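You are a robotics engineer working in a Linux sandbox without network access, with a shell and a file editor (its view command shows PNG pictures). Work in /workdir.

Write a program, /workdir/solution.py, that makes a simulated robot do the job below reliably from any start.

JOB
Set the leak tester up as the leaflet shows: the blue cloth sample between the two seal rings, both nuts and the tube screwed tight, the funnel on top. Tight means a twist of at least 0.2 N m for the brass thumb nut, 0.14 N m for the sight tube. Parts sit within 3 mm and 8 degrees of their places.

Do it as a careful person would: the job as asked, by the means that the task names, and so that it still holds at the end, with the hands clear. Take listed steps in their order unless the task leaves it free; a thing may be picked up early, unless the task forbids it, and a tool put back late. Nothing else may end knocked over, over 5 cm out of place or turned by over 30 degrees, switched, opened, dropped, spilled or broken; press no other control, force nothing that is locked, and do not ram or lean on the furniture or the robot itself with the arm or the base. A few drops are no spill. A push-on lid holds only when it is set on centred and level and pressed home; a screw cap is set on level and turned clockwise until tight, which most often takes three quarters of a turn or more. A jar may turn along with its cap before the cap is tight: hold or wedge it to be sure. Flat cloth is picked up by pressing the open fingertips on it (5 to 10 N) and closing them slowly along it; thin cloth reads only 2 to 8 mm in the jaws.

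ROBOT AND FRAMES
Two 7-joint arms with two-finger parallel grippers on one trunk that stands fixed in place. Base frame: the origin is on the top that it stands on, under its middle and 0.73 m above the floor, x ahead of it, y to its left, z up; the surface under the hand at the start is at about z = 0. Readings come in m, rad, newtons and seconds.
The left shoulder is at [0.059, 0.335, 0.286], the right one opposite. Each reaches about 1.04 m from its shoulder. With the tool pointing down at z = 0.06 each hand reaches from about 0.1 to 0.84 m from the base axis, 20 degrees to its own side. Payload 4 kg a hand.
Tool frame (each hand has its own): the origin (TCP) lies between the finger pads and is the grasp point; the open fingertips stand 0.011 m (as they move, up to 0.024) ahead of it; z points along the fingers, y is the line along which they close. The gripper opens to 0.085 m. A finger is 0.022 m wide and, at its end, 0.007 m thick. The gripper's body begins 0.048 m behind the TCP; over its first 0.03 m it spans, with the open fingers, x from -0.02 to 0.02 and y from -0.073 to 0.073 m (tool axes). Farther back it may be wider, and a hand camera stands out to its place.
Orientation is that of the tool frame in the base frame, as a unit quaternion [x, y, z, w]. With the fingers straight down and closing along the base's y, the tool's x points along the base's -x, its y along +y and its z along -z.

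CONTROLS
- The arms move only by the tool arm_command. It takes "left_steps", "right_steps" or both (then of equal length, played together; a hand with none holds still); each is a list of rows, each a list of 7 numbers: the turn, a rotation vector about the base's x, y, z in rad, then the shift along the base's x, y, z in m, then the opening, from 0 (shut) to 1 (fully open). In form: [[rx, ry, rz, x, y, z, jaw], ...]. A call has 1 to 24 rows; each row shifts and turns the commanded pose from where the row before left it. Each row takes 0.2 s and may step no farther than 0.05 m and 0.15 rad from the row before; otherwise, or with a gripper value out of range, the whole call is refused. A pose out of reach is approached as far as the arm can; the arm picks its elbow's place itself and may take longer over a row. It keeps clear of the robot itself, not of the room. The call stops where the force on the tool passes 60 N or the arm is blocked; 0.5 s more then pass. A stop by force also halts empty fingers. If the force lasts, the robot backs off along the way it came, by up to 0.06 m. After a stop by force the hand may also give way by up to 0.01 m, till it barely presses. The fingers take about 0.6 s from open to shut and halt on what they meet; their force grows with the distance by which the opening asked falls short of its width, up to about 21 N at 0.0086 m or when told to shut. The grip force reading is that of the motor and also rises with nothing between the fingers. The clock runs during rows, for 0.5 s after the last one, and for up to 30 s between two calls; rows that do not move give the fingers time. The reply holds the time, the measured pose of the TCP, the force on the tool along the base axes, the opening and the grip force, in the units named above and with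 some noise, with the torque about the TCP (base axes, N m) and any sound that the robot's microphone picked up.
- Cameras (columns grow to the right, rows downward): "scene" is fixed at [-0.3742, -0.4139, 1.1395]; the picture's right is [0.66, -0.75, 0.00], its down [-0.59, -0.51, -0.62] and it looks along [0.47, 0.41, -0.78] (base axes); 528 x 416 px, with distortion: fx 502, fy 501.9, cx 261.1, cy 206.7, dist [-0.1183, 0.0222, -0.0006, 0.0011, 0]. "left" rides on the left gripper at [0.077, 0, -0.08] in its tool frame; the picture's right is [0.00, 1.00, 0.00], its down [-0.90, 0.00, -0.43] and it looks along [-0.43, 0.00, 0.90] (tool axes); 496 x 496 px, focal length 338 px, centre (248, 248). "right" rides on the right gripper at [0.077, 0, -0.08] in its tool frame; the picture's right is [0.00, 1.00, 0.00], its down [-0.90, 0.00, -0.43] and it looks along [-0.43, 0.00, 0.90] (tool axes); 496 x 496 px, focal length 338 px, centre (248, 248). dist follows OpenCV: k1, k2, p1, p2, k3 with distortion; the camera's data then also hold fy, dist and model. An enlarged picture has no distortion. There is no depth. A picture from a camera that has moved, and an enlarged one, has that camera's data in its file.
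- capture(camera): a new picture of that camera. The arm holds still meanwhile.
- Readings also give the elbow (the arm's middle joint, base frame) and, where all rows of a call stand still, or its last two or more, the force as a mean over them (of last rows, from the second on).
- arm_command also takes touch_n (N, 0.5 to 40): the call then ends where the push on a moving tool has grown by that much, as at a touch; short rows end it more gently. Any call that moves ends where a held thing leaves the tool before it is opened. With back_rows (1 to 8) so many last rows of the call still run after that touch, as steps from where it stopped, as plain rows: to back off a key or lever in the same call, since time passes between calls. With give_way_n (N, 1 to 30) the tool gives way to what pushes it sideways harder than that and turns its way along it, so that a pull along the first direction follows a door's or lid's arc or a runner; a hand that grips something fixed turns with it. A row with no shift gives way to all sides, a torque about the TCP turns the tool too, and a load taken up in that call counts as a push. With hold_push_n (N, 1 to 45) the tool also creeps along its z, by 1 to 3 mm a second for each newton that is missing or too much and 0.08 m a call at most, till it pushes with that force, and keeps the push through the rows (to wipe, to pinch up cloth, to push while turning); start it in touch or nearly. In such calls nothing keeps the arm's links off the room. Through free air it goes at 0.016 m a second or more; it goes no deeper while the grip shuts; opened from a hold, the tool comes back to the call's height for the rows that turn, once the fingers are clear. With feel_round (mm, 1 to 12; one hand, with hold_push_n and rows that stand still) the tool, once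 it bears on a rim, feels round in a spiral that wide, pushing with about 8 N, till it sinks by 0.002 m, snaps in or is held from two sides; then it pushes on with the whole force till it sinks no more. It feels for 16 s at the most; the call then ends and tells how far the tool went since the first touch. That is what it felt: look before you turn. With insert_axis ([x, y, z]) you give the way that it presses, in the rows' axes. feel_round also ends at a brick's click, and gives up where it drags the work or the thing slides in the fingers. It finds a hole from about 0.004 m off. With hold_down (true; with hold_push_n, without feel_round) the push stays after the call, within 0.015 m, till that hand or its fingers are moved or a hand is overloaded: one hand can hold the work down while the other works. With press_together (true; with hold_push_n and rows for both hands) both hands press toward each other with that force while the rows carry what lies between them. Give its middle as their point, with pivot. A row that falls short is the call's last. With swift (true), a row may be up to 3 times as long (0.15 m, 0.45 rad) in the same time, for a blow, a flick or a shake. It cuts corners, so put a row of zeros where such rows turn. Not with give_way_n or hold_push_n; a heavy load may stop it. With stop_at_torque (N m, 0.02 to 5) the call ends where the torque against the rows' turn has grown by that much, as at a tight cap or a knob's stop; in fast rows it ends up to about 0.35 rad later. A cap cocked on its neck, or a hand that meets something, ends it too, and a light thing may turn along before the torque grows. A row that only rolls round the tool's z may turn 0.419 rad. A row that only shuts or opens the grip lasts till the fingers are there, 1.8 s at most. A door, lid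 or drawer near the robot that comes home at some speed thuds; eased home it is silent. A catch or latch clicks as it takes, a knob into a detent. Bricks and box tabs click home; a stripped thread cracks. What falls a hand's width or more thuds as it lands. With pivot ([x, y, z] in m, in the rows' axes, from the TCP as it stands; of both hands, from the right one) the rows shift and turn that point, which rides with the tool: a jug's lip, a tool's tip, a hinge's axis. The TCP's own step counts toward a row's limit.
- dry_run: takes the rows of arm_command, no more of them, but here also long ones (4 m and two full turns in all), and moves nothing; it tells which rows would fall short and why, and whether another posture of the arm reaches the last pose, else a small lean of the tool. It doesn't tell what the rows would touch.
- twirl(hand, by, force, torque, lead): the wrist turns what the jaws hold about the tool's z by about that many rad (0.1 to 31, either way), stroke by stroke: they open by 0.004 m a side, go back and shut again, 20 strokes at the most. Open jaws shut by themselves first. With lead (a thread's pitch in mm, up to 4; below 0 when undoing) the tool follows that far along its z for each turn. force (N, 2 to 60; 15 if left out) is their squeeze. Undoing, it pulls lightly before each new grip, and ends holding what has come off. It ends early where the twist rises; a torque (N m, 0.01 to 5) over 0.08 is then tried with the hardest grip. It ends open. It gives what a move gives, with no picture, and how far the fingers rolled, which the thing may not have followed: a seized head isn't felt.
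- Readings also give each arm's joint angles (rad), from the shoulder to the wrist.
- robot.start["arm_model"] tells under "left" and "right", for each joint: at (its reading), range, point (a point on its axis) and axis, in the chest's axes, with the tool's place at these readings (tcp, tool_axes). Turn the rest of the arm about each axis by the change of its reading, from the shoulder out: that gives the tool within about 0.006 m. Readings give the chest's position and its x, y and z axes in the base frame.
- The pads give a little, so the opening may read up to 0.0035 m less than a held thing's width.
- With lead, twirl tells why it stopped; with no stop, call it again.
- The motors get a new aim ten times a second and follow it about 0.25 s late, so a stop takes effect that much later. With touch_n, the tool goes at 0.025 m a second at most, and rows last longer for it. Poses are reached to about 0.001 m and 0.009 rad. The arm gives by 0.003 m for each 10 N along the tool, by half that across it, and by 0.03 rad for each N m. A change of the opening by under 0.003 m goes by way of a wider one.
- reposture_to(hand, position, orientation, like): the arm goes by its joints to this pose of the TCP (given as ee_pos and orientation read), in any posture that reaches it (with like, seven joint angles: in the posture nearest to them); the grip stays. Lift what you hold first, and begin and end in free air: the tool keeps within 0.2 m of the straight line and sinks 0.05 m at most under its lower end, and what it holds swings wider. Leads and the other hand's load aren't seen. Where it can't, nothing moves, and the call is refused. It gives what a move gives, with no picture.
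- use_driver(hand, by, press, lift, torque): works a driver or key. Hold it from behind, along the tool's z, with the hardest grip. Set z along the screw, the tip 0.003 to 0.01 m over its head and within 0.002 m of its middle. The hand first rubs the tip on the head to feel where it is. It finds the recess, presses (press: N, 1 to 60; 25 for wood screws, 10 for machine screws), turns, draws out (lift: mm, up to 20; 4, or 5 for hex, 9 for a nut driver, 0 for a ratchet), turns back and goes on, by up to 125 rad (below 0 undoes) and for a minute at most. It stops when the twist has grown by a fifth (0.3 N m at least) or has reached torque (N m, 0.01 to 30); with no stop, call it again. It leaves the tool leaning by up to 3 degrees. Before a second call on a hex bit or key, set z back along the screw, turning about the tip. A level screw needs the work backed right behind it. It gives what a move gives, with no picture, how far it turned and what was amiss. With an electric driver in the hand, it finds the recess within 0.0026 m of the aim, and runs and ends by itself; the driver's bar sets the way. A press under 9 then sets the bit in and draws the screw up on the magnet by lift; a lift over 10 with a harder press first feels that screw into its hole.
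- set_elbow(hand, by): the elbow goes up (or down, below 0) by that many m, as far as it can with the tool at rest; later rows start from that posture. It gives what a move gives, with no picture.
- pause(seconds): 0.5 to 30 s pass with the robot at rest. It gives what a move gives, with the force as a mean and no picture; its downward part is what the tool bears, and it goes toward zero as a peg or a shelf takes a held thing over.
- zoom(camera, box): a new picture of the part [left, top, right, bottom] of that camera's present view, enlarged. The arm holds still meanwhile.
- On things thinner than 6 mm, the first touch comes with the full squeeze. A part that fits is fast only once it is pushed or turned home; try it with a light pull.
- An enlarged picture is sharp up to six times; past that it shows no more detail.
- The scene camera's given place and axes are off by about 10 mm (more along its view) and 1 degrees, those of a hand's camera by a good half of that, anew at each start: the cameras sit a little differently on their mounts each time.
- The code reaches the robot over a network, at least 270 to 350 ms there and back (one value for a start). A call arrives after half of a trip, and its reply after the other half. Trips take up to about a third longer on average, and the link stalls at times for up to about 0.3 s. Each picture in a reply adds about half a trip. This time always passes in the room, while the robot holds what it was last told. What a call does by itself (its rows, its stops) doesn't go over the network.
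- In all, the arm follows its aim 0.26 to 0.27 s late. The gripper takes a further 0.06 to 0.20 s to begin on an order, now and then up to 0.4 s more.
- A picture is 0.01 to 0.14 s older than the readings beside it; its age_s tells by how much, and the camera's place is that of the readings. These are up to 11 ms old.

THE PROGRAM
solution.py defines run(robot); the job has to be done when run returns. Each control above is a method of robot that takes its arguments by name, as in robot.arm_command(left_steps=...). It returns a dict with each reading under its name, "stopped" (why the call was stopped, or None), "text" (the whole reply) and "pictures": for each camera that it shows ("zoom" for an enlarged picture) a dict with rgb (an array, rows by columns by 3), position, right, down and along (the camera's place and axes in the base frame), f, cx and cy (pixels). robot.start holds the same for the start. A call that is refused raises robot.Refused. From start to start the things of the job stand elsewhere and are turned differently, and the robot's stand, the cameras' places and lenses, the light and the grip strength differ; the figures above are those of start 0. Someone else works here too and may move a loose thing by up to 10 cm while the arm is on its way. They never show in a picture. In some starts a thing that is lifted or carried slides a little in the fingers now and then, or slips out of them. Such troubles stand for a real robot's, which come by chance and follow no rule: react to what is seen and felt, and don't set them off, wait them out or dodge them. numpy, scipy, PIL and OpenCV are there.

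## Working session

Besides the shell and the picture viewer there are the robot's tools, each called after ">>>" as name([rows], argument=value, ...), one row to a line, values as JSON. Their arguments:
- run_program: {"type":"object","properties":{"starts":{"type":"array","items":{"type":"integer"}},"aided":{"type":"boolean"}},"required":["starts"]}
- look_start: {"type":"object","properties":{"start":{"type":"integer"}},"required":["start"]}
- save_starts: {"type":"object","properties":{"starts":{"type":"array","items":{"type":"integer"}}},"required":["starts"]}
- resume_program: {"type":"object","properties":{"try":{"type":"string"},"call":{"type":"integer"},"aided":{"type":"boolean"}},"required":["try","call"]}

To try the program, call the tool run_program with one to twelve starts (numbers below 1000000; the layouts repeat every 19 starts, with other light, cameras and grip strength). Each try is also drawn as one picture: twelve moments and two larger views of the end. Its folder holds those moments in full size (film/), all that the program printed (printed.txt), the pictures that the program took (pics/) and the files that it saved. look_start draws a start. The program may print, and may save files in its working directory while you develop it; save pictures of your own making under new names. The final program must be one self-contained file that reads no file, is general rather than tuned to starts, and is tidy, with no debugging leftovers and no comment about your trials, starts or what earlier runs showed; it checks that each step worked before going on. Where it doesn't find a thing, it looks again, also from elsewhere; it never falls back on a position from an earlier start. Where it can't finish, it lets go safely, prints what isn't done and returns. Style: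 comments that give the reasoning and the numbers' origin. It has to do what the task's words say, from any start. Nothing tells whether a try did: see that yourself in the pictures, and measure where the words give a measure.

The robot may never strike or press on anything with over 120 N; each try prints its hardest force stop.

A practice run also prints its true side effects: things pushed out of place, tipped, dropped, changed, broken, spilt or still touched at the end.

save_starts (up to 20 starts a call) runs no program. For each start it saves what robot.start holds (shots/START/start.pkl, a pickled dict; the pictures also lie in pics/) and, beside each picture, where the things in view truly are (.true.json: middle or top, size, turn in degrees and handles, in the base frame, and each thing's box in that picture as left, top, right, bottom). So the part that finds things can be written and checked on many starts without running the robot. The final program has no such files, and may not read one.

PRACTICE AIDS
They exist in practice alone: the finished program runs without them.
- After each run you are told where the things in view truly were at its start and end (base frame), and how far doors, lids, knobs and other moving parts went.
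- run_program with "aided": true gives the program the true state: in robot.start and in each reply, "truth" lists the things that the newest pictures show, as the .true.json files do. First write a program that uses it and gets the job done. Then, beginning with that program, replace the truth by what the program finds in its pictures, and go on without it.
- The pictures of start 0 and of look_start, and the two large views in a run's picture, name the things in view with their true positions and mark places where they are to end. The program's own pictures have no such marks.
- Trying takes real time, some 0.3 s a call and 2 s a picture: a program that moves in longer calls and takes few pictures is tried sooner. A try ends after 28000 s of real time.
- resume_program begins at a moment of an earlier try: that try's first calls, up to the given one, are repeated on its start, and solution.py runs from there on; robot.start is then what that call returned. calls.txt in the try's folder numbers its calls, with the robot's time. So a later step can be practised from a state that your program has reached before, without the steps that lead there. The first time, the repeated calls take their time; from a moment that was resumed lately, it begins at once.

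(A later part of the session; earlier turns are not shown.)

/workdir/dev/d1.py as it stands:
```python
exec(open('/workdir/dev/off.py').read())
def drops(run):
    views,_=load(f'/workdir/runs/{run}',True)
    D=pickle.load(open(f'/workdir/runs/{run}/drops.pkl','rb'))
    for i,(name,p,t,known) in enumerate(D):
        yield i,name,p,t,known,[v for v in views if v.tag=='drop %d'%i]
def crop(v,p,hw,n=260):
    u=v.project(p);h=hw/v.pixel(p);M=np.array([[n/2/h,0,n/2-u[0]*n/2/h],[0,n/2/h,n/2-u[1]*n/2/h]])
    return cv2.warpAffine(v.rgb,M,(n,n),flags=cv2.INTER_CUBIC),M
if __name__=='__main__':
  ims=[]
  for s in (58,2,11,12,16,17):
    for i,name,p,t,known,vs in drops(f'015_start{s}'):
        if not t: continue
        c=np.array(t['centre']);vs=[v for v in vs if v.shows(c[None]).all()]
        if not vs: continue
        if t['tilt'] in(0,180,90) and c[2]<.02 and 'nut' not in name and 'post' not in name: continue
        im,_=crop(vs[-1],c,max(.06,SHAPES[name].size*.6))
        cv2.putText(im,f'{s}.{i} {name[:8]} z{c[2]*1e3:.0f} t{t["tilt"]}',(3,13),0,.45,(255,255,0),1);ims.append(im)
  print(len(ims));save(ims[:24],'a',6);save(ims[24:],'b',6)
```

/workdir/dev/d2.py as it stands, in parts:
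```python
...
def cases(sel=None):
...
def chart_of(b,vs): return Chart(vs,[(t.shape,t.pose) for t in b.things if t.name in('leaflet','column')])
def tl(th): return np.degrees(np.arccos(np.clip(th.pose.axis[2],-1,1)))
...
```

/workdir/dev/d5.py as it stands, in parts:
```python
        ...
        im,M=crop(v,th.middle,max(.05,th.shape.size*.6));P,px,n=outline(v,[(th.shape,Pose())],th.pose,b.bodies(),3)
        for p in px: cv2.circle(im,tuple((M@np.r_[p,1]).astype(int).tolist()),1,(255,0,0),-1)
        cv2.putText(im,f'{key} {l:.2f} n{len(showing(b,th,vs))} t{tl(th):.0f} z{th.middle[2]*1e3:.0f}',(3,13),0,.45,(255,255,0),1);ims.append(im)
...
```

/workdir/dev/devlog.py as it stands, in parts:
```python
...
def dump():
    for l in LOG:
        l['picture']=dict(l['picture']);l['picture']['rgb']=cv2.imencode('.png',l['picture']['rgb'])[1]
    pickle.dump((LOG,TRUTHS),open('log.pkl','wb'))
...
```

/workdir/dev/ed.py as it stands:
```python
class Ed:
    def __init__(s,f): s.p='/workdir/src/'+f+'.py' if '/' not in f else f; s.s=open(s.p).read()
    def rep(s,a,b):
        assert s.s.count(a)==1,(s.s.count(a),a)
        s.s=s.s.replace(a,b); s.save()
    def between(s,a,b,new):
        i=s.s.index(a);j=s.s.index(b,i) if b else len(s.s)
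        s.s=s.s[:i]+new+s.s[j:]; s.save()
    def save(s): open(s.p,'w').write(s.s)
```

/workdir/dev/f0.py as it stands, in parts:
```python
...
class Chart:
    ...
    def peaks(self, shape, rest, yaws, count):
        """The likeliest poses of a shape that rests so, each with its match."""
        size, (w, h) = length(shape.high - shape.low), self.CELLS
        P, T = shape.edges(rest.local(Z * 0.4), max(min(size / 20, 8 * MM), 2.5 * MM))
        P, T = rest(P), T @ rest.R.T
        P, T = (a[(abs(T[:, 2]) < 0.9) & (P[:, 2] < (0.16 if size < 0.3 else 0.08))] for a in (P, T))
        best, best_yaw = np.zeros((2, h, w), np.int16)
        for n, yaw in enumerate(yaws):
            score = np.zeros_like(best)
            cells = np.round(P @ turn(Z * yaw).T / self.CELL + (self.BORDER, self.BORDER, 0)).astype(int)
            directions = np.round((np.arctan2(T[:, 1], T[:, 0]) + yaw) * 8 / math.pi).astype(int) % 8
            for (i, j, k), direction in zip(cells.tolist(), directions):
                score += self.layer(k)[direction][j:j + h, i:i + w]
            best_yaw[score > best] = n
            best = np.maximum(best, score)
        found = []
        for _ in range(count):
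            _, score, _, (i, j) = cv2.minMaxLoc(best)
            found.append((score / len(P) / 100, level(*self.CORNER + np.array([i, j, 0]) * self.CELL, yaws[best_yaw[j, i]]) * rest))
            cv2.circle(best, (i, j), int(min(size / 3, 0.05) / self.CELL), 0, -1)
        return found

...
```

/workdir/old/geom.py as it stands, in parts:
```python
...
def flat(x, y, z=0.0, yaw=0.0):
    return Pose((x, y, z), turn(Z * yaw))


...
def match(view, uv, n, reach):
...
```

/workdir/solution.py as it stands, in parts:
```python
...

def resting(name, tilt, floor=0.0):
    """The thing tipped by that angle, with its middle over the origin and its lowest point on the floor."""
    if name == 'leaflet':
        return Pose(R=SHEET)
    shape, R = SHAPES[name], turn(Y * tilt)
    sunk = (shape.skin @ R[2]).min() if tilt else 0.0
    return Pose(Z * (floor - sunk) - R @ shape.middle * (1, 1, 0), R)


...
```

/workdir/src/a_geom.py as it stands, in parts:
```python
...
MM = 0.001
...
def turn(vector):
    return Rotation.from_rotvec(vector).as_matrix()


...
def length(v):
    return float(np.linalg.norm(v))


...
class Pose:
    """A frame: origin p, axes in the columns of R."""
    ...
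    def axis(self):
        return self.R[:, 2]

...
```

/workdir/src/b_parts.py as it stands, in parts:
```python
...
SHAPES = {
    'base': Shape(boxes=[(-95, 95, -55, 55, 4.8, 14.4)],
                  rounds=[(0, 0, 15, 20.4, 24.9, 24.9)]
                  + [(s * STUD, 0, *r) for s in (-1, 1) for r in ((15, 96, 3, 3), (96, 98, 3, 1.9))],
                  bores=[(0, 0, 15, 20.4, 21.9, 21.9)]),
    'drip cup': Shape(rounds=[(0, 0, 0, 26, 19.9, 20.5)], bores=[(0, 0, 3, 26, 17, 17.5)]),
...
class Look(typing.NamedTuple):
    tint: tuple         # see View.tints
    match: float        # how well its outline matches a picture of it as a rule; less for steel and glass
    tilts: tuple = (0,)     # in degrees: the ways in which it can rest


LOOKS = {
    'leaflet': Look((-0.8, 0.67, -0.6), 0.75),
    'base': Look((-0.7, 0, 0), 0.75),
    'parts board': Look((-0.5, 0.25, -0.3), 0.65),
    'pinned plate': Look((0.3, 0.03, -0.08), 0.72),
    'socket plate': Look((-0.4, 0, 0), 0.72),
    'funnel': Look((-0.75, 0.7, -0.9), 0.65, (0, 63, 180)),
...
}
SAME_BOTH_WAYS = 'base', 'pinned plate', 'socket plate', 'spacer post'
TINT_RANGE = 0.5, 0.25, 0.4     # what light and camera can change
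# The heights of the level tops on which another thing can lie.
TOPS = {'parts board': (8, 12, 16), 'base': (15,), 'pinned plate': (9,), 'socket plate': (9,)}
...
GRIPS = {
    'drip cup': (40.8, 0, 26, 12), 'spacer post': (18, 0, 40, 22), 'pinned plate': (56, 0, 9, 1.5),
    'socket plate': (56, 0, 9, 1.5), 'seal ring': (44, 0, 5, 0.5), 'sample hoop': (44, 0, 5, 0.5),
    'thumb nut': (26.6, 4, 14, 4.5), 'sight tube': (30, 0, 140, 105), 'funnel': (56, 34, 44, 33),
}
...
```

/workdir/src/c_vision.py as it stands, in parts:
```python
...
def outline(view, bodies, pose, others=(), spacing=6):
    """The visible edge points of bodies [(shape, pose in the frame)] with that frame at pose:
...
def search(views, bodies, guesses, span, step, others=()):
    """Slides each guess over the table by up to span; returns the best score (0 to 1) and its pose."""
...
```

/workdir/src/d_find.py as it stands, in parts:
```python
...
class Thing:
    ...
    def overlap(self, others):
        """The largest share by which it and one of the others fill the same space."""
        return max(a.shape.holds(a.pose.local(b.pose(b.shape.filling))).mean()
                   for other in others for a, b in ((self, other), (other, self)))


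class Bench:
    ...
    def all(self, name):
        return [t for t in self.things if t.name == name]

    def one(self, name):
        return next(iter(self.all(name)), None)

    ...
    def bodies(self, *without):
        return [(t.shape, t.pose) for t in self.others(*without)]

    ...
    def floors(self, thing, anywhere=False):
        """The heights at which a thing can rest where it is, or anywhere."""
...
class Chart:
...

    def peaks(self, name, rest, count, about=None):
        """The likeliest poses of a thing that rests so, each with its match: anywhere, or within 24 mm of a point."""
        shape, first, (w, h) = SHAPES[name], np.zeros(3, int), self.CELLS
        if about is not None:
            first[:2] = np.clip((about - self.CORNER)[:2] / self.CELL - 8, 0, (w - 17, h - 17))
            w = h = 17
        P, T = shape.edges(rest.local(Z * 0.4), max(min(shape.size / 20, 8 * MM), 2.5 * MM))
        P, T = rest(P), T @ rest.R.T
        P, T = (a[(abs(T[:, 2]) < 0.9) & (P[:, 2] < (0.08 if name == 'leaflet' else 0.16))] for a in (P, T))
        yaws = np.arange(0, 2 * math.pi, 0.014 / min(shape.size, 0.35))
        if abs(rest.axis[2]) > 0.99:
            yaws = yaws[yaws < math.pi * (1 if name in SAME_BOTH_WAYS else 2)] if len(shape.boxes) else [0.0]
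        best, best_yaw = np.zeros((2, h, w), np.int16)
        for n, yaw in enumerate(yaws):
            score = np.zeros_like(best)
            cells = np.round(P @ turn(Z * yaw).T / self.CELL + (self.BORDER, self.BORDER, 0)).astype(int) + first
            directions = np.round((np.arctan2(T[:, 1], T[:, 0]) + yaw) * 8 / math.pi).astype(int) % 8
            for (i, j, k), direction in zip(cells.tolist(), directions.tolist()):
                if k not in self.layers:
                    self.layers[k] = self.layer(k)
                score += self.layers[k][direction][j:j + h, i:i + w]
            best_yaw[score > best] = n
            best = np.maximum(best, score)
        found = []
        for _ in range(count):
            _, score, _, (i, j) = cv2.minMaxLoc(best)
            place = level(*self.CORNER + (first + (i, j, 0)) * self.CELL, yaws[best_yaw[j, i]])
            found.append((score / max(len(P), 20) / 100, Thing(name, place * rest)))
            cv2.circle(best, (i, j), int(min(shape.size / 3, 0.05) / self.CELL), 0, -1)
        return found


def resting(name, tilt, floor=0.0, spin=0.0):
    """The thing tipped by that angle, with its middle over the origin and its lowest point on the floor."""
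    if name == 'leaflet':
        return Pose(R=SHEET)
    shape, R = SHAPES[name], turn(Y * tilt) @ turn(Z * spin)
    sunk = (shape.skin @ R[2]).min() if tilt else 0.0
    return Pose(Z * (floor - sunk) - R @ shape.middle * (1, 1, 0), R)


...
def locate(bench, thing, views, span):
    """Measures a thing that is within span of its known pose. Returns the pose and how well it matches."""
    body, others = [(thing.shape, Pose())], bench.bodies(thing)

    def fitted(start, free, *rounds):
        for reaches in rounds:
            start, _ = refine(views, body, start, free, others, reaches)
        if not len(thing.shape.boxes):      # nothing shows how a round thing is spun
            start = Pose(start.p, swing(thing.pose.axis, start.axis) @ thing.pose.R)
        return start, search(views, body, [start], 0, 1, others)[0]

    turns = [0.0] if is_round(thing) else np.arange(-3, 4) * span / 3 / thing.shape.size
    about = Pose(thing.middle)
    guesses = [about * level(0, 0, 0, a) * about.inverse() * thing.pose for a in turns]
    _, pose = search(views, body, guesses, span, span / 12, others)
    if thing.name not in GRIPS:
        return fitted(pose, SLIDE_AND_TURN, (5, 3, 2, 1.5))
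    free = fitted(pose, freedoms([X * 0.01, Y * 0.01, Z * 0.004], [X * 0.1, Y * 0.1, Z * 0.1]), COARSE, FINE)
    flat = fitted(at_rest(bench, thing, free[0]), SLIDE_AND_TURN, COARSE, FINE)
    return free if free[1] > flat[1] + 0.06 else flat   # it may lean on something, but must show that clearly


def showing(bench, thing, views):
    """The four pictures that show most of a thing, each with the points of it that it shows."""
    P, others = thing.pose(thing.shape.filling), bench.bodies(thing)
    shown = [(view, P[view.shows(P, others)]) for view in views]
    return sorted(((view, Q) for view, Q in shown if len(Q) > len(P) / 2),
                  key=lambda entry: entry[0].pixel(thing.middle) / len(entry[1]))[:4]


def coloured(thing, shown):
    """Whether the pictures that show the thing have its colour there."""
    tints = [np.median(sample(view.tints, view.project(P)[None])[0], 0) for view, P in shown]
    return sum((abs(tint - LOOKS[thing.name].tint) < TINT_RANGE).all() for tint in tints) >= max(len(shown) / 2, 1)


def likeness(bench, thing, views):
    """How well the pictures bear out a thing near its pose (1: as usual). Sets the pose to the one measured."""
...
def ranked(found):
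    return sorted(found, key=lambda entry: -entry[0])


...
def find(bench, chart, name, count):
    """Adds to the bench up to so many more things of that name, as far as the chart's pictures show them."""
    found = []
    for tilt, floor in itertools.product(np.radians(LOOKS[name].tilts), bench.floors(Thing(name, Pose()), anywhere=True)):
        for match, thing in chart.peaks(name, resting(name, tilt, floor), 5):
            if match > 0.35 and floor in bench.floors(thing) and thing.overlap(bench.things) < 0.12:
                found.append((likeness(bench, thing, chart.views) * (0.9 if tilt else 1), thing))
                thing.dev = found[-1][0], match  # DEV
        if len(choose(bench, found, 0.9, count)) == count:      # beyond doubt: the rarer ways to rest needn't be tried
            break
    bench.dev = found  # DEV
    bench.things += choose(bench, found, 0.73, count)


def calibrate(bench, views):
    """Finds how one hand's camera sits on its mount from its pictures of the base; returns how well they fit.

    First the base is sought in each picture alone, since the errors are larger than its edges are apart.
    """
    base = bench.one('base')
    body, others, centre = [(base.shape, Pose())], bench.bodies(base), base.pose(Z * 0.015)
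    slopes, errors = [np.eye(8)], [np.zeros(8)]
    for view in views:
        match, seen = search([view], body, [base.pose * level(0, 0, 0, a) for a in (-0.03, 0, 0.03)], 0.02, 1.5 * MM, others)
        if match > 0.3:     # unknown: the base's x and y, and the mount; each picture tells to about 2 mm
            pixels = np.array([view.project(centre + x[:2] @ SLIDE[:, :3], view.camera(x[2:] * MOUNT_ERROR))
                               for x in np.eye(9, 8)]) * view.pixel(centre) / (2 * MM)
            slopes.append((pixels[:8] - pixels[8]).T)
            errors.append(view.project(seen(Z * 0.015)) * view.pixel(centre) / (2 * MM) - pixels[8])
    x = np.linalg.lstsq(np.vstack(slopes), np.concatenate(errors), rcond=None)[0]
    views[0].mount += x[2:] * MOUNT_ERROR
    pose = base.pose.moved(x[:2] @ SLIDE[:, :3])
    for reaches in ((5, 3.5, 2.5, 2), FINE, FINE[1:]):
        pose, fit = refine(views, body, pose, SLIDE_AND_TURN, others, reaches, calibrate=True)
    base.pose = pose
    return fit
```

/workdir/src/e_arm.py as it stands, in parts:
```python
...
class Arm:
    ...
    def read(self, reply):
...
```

View /workdir/v/a.png

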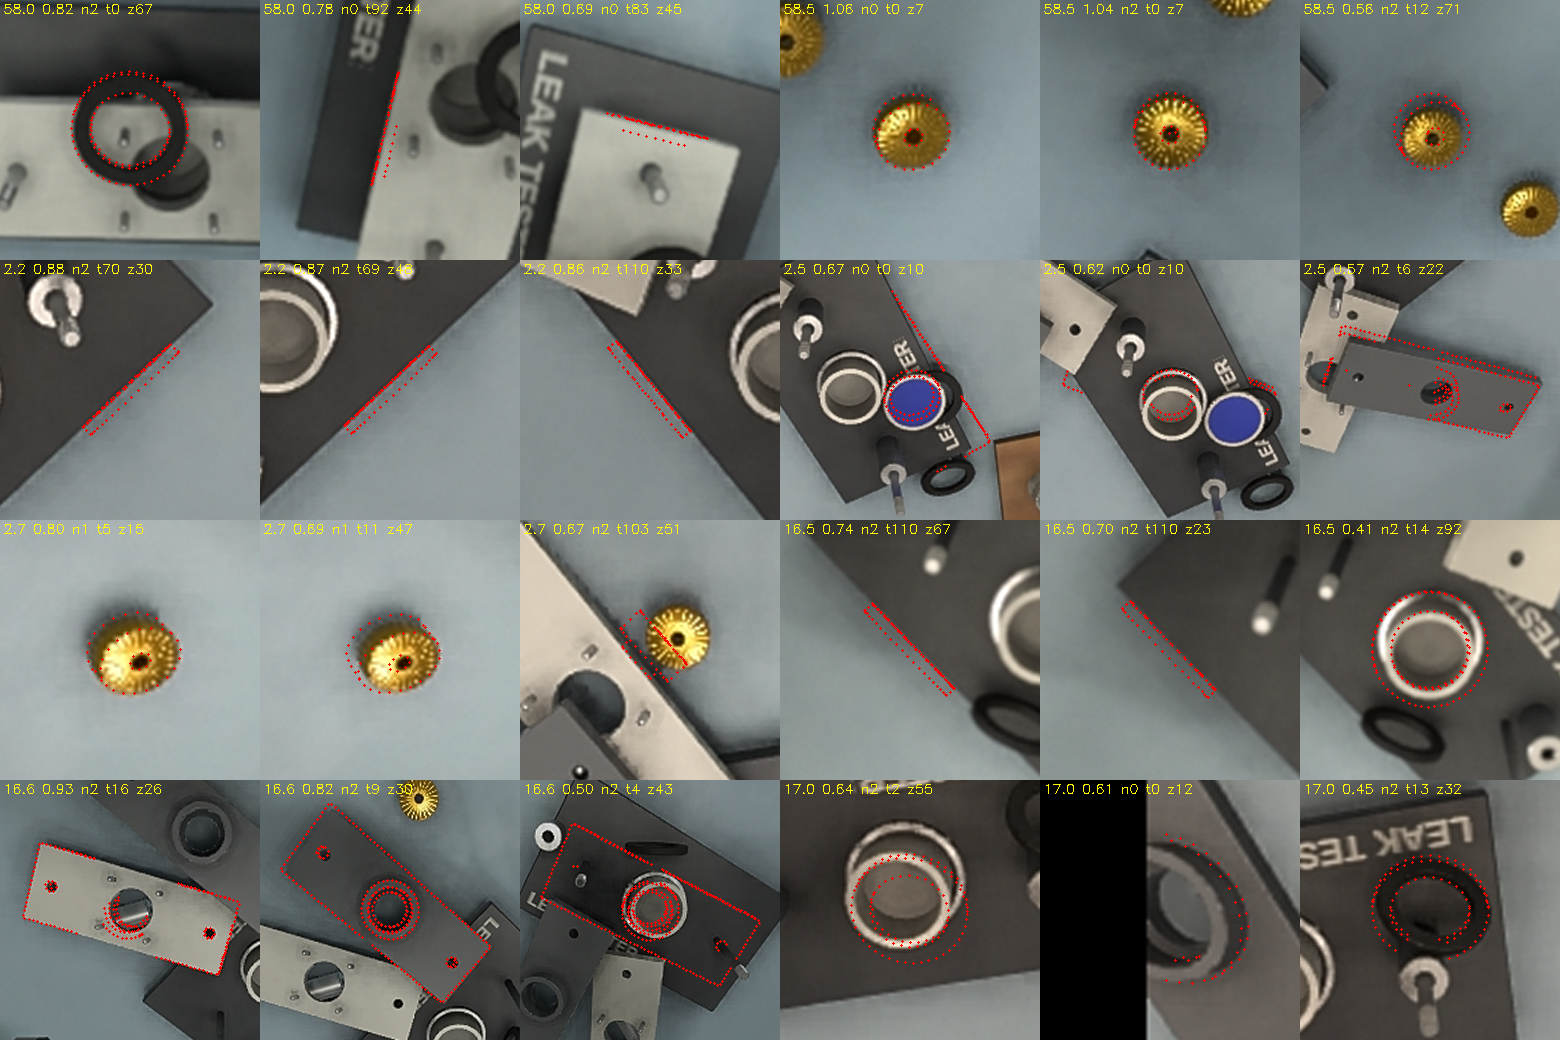

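```bash
cd /workdir && python3 - <<'E'
exec(open('dev/ed.py').read())
e=Ed('b_parts')
e.rep("""    tilts: tuple = (0,)     # in degrees: the ways in which it can rest
""","""    tilts: tuple = (0,)     # in degrees: the ways in which it can rest

    @property
    def halfway(self):
        \"\"\"The tilt between upright and upside down: on its side or end, or for a ring leaning.\"\"\"
        return math.radians(self.tilts[1] if self.tilts[1:] else 50)
""")
e.rep("Look((0.3, 0.03, -0.08), 0.72)","Look((0.3, 0.03, -0.08), 0.72, (0, 90, 180))")
e.rep("Look((-0.4, 0, 0), 0.72)","Look((-0.4, 0, 0), 0.72, (0, 90, 180))")
e.rep("""SAME_BOTH_WAYS = 'base', 'pinned plate', 'socket plate', 'spacer post'
""","""SAME_BOTH_WAYS = 'base', 'pinned plate', 'socket plate'
EITHER_SIDE_UP = 'seal ring', 'sample hoop', 'spacer post'
""")
e=Ed('d_find')
e.rep("np.radians(LOOKS[name].tilts), bench.floors(Thing(name, Pose()), anywhere=True)","np.radians(LOOKS[name].tilts[:2]), bench.floors(Thing(name, Pose()), anywhere=True)")
e.rep('''def resting(name, tilt, floor=0.0, spin=0.0):''','''def resting(name, tilt, floor=0.0):''')
e.rep("turn(Y * tilt) @ turn(Z * spin)","turn(Y * tilt)")
e.between('    def peaks(','        P, T = shape.edges(rest','''    def peaks(self, name, rest, count):
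        """The likeliest poses of a thing that rests so, each with its match."""
        shape, (w, h) = SHAPES[name], self.CELLS
''')
e.rep(".astype(int) + first",".astype(int)")
e.rep("(first + (i, j, 0))","np.array([i, j, 0])")
e.rep('''    return free if free[1] > flat[1] + 0.06 else flat   # it may lean on something, but must show that clearly
''','''    # It may lean on something, but must show that clearly.
    return max(flat, (free[0], free[1] - 0.05), key=lambda way: way[1])
''')
e.rep('''def calibrate(bench, views):''','''def suspects(bench, chart, name):
    """Where a part that has fallen may be, on top of others or leaning on them: the likeliest first."""
    found = []
    for tilt in (0.0, LOOKS[name].halfway):
        peaks = [peak for floor in np.arange(0, 0.1, 0.011) for peak in chart.peaks(name, resting(name, tilt, floor), 5)]
        fitting = (thing for match, thing in ranked(peaks) if match > 0.3 and thing.overlap(bench.things) < 0.3
                   and coloured(thing, showing(bench, thing, chart.views)))
        found += [(likeness(bench, thing, chart.views), thing) for thing in apart(fitting, 6)]
    return apart((thing for match, thing in ranked(found) if match > 0.25), 5)


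def apart(things, count):
    """The first few of them that are in different places."""
    chosen = []
    for thing in things:
        if all(length((thing.middle - other.middle)[:2]) > 0.015 for other in chosen):
            chosen.append(thing)
        if len(chosen) == count:
            break
    return chosen


def attitudes(thing):
    """Orientations so close together that a fit can begin at the nearest: for a plate those near its present one."""
    if 'plate' in thing.name:
        return [thing.pose.R @ turn((roll * 0.25, pitch * 0.15, 0)) for roll in range(-2, 3) for pitch in range(-2, 3)]
    step = min(0.35, 0.03 / thing.shape.size)
    return [turn(Z * yaw) @ turn(Y * tilt) for tilt in np.linspace(0, math.pi, 1 + round(math.pi / step))
            for yaw in np.arange(0, 2 * math.pi, step / max(math.sin(tilt), 0.01))]


def identify(bench, suspect, views, enlarged):
    """Tries every way in which a thing may lie near a suspect's place; returns (likeness, thing)."""
    name, shape, middle = suspect.name, suspect.shape, suspect.middle
    body = [(shape, Pose())]
    others = [(s, pose) for s, pose in bench.bodies() if length(pose(s.middle) - middle) < s.size / 2 + 0.15]
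    guesses = [Pose(middle + Z * rise - R @ shape.middle, R) for R in attitudes(suspect) for rise in (-0.008, 0, 0.008)]
    poses = [pose for _, pose in ranked(search(views, body, [guess], 0.012, 1.5 * MM, others) for guess in guesses)[:6]]
    over = Pose(Z * sum(GRIPS[name][1:3]) * MM, turn(X * math.pi))
    poses += [pose * over for pose in poses]
    found = []
    for pose in poses:
        thing = Thing(name, pose)
        if name not in EITHER_SIDE_UP or pose.axis[2] >= 0:
            thing.pose, match = locate(bench, thing, enlarged, 4 * MM)
            # Upside down a plate shows the same edges less some: what counts is how many are explained.
            edges = sum(len(outline(view, body, thing.pose, others)[0]) for view in enlarged)
            if thing.overlap(bench.things) < 0.2 and coloured(thing, showing(bench, thing, views)):
                found.append(((match - 0.2) * edges, match / LOOKS[name].match, thing))
    bench.dev = ranked(found)  # DEV
    return ranked(found)[0][1:] if found else (0.0, suspect)


def calibrate(bench, views):''')
E
cat > dev/d3.py <<'E'
exec(open('/workdir/dev/d2.py').read().rsplit('if __name__==',1)[0])
if __name__=='__main__':
  for key,name,t,b,vs,allv in cases(sys.argv[1:]):
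    t0=time.time();S=suspects(b,chart_of(b,vs),name);t1=time.time()
    o=''.join('*' if length((th.middle-t['centre'])[:2])<.02 else '.' for th in S)
    for th in [th for th in S if length((th.middle-t['centre'])[:2])<.02][:1]:
        l,th=identify(b,th,vs,allv[1:])
        pickle.dump((th.pose.p,th.pose.R),open(f'/workdir/dev/pose_{key}.pkl','wb'))
        seen=[]
        for ev,l,th in b.dev:
            if all(th.pose.axis@a<.9 for a in seen):
                seen.append(th.pose.axis);o+=' %.2f(ev%.0f,t%.0f,e%.0f)'%(l,ev,tl(th),length(th.middle-t['centre'])*1e3)
    print(key,name,'t',t['tilt'],'|',o,'%.0f+%.0fs'%(t1-t0,time.time()-t1),flush=True)
E
export OMP_NUM_THREADS=1; (python3 dev/d3.py 58 2 11 > /tmp/a.txt 2>&1 &) ; python3 dev/d3.py 12 16 17 > /tmp/b.txt 2>&1; sleep 100; cat /tmp/a.txt /tmp/b.txt
```

```text
Still running in the background as job /tmp/bash_jobs.1000/df56f5b2f63e (pid 13847).
```

```bash
cd /workdir && cat /tmp/a.txt /tmp/b.txt | cut -c1-220; wc -l src/*
```

```text
58.0 seal ring t 0 | *... 0.74(ev81,t0,e1) 16+11s
58.1 sample hoop t 0 | *. 1.14(ev159,t0,e1) 14+9s
58.2 seal ring t 180 | *... 1.08(ev131,t0,e1) 16+7s
58.3 socket plate t 9 | *.. 0.88(ev214,t9,e1) 0.84(ev137,t171,e11) 0.47(ev41,t160,e23) 16+12s
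58.4 socket plate t 0 | *.*. 0.94(ev269,t0,e1) 0.82(ev152,t179,e12) 15+9s
58.5 thumb nut t 0 | .*... 1.05(ev47,t0,e1) 0.69(ev37,t161,e2) 6+6s
58.6 thumb nut t 0 | *... 1.09(ev51,t0,e1) 0.94(ev40,t34,e6) 0.68(ev38,t180,e2) 6+6s
58.7 sight tube t 0 | *.... 1.00(ev143,t0,e0) 0.77(ev94,t179,e0) 9+24s
58.8 funnel t 86 | ** 0.98(ev140,t86,e0) 0.47(ev28,t39,e17) 9+11s
2.0 pinned plate t 7 | *..* 1.13(ev300,t8,e1) 1.25(ev245,t180,e10) 11+9s
2.1 pinned plate t 8 | *.... 1.12(ev317,t8,e1) 1.20(ev239,t172,e13) 12+9s
2.2 seal ring t 180 | *.... 0.74(ev79,t0,e1) 9+7s
2.3 sample hoop t 1 | **.. 1.09(ev151,t1,e2) 9+6s
2.4 seal ring t 159 | *.... 0.82(ev90,t22,e2) 0.77(ev74,t31,e2) 9+6s
2.5 socket plate t 170 | ..*.. 1.05(ev158,t170,e0) 0.76(ev132,t10,e11) 13+9s
2.6 thumb nut t 0 | *.... 1.05(ev47,t0,e0) 0.47(ev16,t160,e2) 6+7s
2.7 thumb nut t 0 | ..**. 0.13(ev-11,t33,e44) 0.16(ev-12,t180,e34) 8+10s
2.8 sight tube t 90 | ..... 11+0s
2.9 funnel t 0 | ***.. 1.30(ev188,t0,e1) 0.76(ev82,t179,e35) 14+13s
2.10 funnel t 3 | ***.. 1.28(ev185,t3,e1) 0.75(ev80,t179,e35) 12+13s
11.0 spacer post t 90 | *.... 0.90(ev33,t90,e1) 6+6s
11.1 spacer post t 90 | *.... 1.00(ev39,t90,e1) 0.95(ev36,t90,e4) 7+5s
11.2 pinned plate t 9 | *. 1.09(ev294,t9,e0) 1.19(ev226,t171,e12) 12+9s
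11.3 pinned plate t 0 | *. 1.16(ev364,t0,e1) 1.20(ev269,t180,e13) 15+12s
11.4 seal ring t 0 | *.... 0.71(ev73,t2,e2) 10+7s
11.5 sample hoop t 0 | *.. 1.17(ev163,t0,e1) 9+8s
11.6 seal ring t 0 | *.... 0.83(ev90,t0,e1) 10+6s
11.7 socket plate t 0 | *.... 0.99(ev259,t0,e1) 0.89(ev167,t179,e12) 10+8s
11.8 socket plate t 0 | *.... 0.86(ev242,t0,e0) 0.73(ev132,t168,e11) 15+11s
11.9 sight tube t 0 | *.... 1.01(ev144,t0,e1) 0.74(ev87,t179,e1) 11+35s
11.10 funnel t 63 | ** 0.97(ev131,t63,e1) 0.25(ev-8,t180,e23) 0.22(ev-15,t0,e10) 10+13s
11.11 funnel t 62 | ** 1.08(ev158,t63,e1) 0.41(ev20,t36,e7) 10+17s
12.0 pinned plate t 21 | * 1.02(ev293,t22,e1) 1.11(ev239,t158,e13) 22+16s
12.1 seal ring t 180 | *.... 1.05(ev121,t0,e1) 16+9s
12.2 sample hoop t 9 | *... 1.11(ev148,t9,e1) 14+8s
12.3 seal ring t 180 | *.... 1.04(ev122,t0,e1) 11+6s
12.4 socket plate t 0 | *.*.. 1.06(ev309,t0,e1) 0.97(ev191,t179,e12) 15+9s
12.5 thumb nut t 180 | *.... 1.03(ev65,t180,e0) 0.97(ev40,t0,e2) 6+6s
12.6 thumb nut t 48 | *.... 0.94(ev39,t46,e1) 0.79(ev31,t0,e6) 0.58(ev27,t142,e2) 0.54(ev23,t180,e5) 6+6s
12.7 sight tube t 94 | *.... 0.97(ev127,t95,e1) 0.82(ev96,t85,e2) 0.30(ev-8,t12,e10) 0.28(ev-11,t168,e9) 8+24s
12.8 funnel t 64 | ** 0.95(ev112,t65,e2) 0.43(ev19,t180,e6) 9+10s
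12.9 funnel t 57 | * 1.14(ev173,t57,e0) 0.42(ev18,t119,e33) 9+12s
16.0 spacer post t 0 | *.... 1.17(ev44,t0,e0) 6+5s
16.1 spacer post t 90 | *.... 0.93(ev34,t90,e1) 0.89(ev32,t90,e1) 6+5s
16.2 pinned plate t 17 | * 1.01(ev307,t17,e1) 1.22(ev282,t164,e11) 11+10s
16.3 seal ring t 17 | .*... 0.89(ev100,t18,e2) 10+5s
16.4 sample hoop t 152 | *.. 1.10(ev153,t29,e1) 9+6s
16.5 seal ring t 90 | ...* 0.69(ev65,t90,e2) 9+8s
16.6 socket plate t 13 | .*... 0.95(ev234,t14,e1) 0.94(ev152,t166,e12) 16+10s
16.7 thumb nut t 180 | *..** 0.94(ev60,t180,e0) 0.90(ev38,t0,e1) 9+9s
16.8 sight tube t 90 | *.... 0.95(ev123,t90,e0) 0.77(ev80,t90,e0) 12+28s
16.9 funnel t 0 | *.. 1.36(ev194,t0,e1) 0.80(ev89,t180,e36) 13+10s
16.10 funnel t 62 | ***. 1.06(ev157,t63,e1) 0.52(ev37,t14,e16) 0.48(ev34,t36,e7) 0.38(ev11,t114,e35) 0.37(ev11,t161,e30) 12+12s
17.0 seal ring t 58 | *.... 0.63(ev61,t58,e1) 9+8s
17.1 sample hoop t 180 | *. 1.05(ev133,t0,e1) 10+7s
17.2 seal ring t 0 | *.. 1.05(ev121,t0,e1) 11+5s
17.3 socket plate t 176 | .*... 0.90(ev176,t177,e2) 0.61(ev139,t3,e13) 14+10s
17.4 thumb nut t 165 | * 0.69(ev24,t167,e2) 0.78(ev20,t0,e3) 6+7s
17.5 sight tube t 90 | *.... 0.96(ev115,t90,e0) 0.82(ev90,t90,e0) 9+23s
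17.6 funnel t 62 | **. 0.99(ev129,t63,e1) 0.46(ev30,t84,e9) 0.45(ev20,t158,e9) 0.37(ev12,t0,e13) 10+14s
17.7 funnel t 63 | * 0.99(ev128,t63,e1) 0.44(ev20,t155,e8) 0.37(ev9,t144,e32) 12+16s
  191 src/a_geom.py
  105 src/b_parts.py
  190 src/c_vision.py
  299 src/d_find.py
  191 src/e_arm.py
  195 src/f_plan.py
  563 src/g_job.py
 1734 total
```

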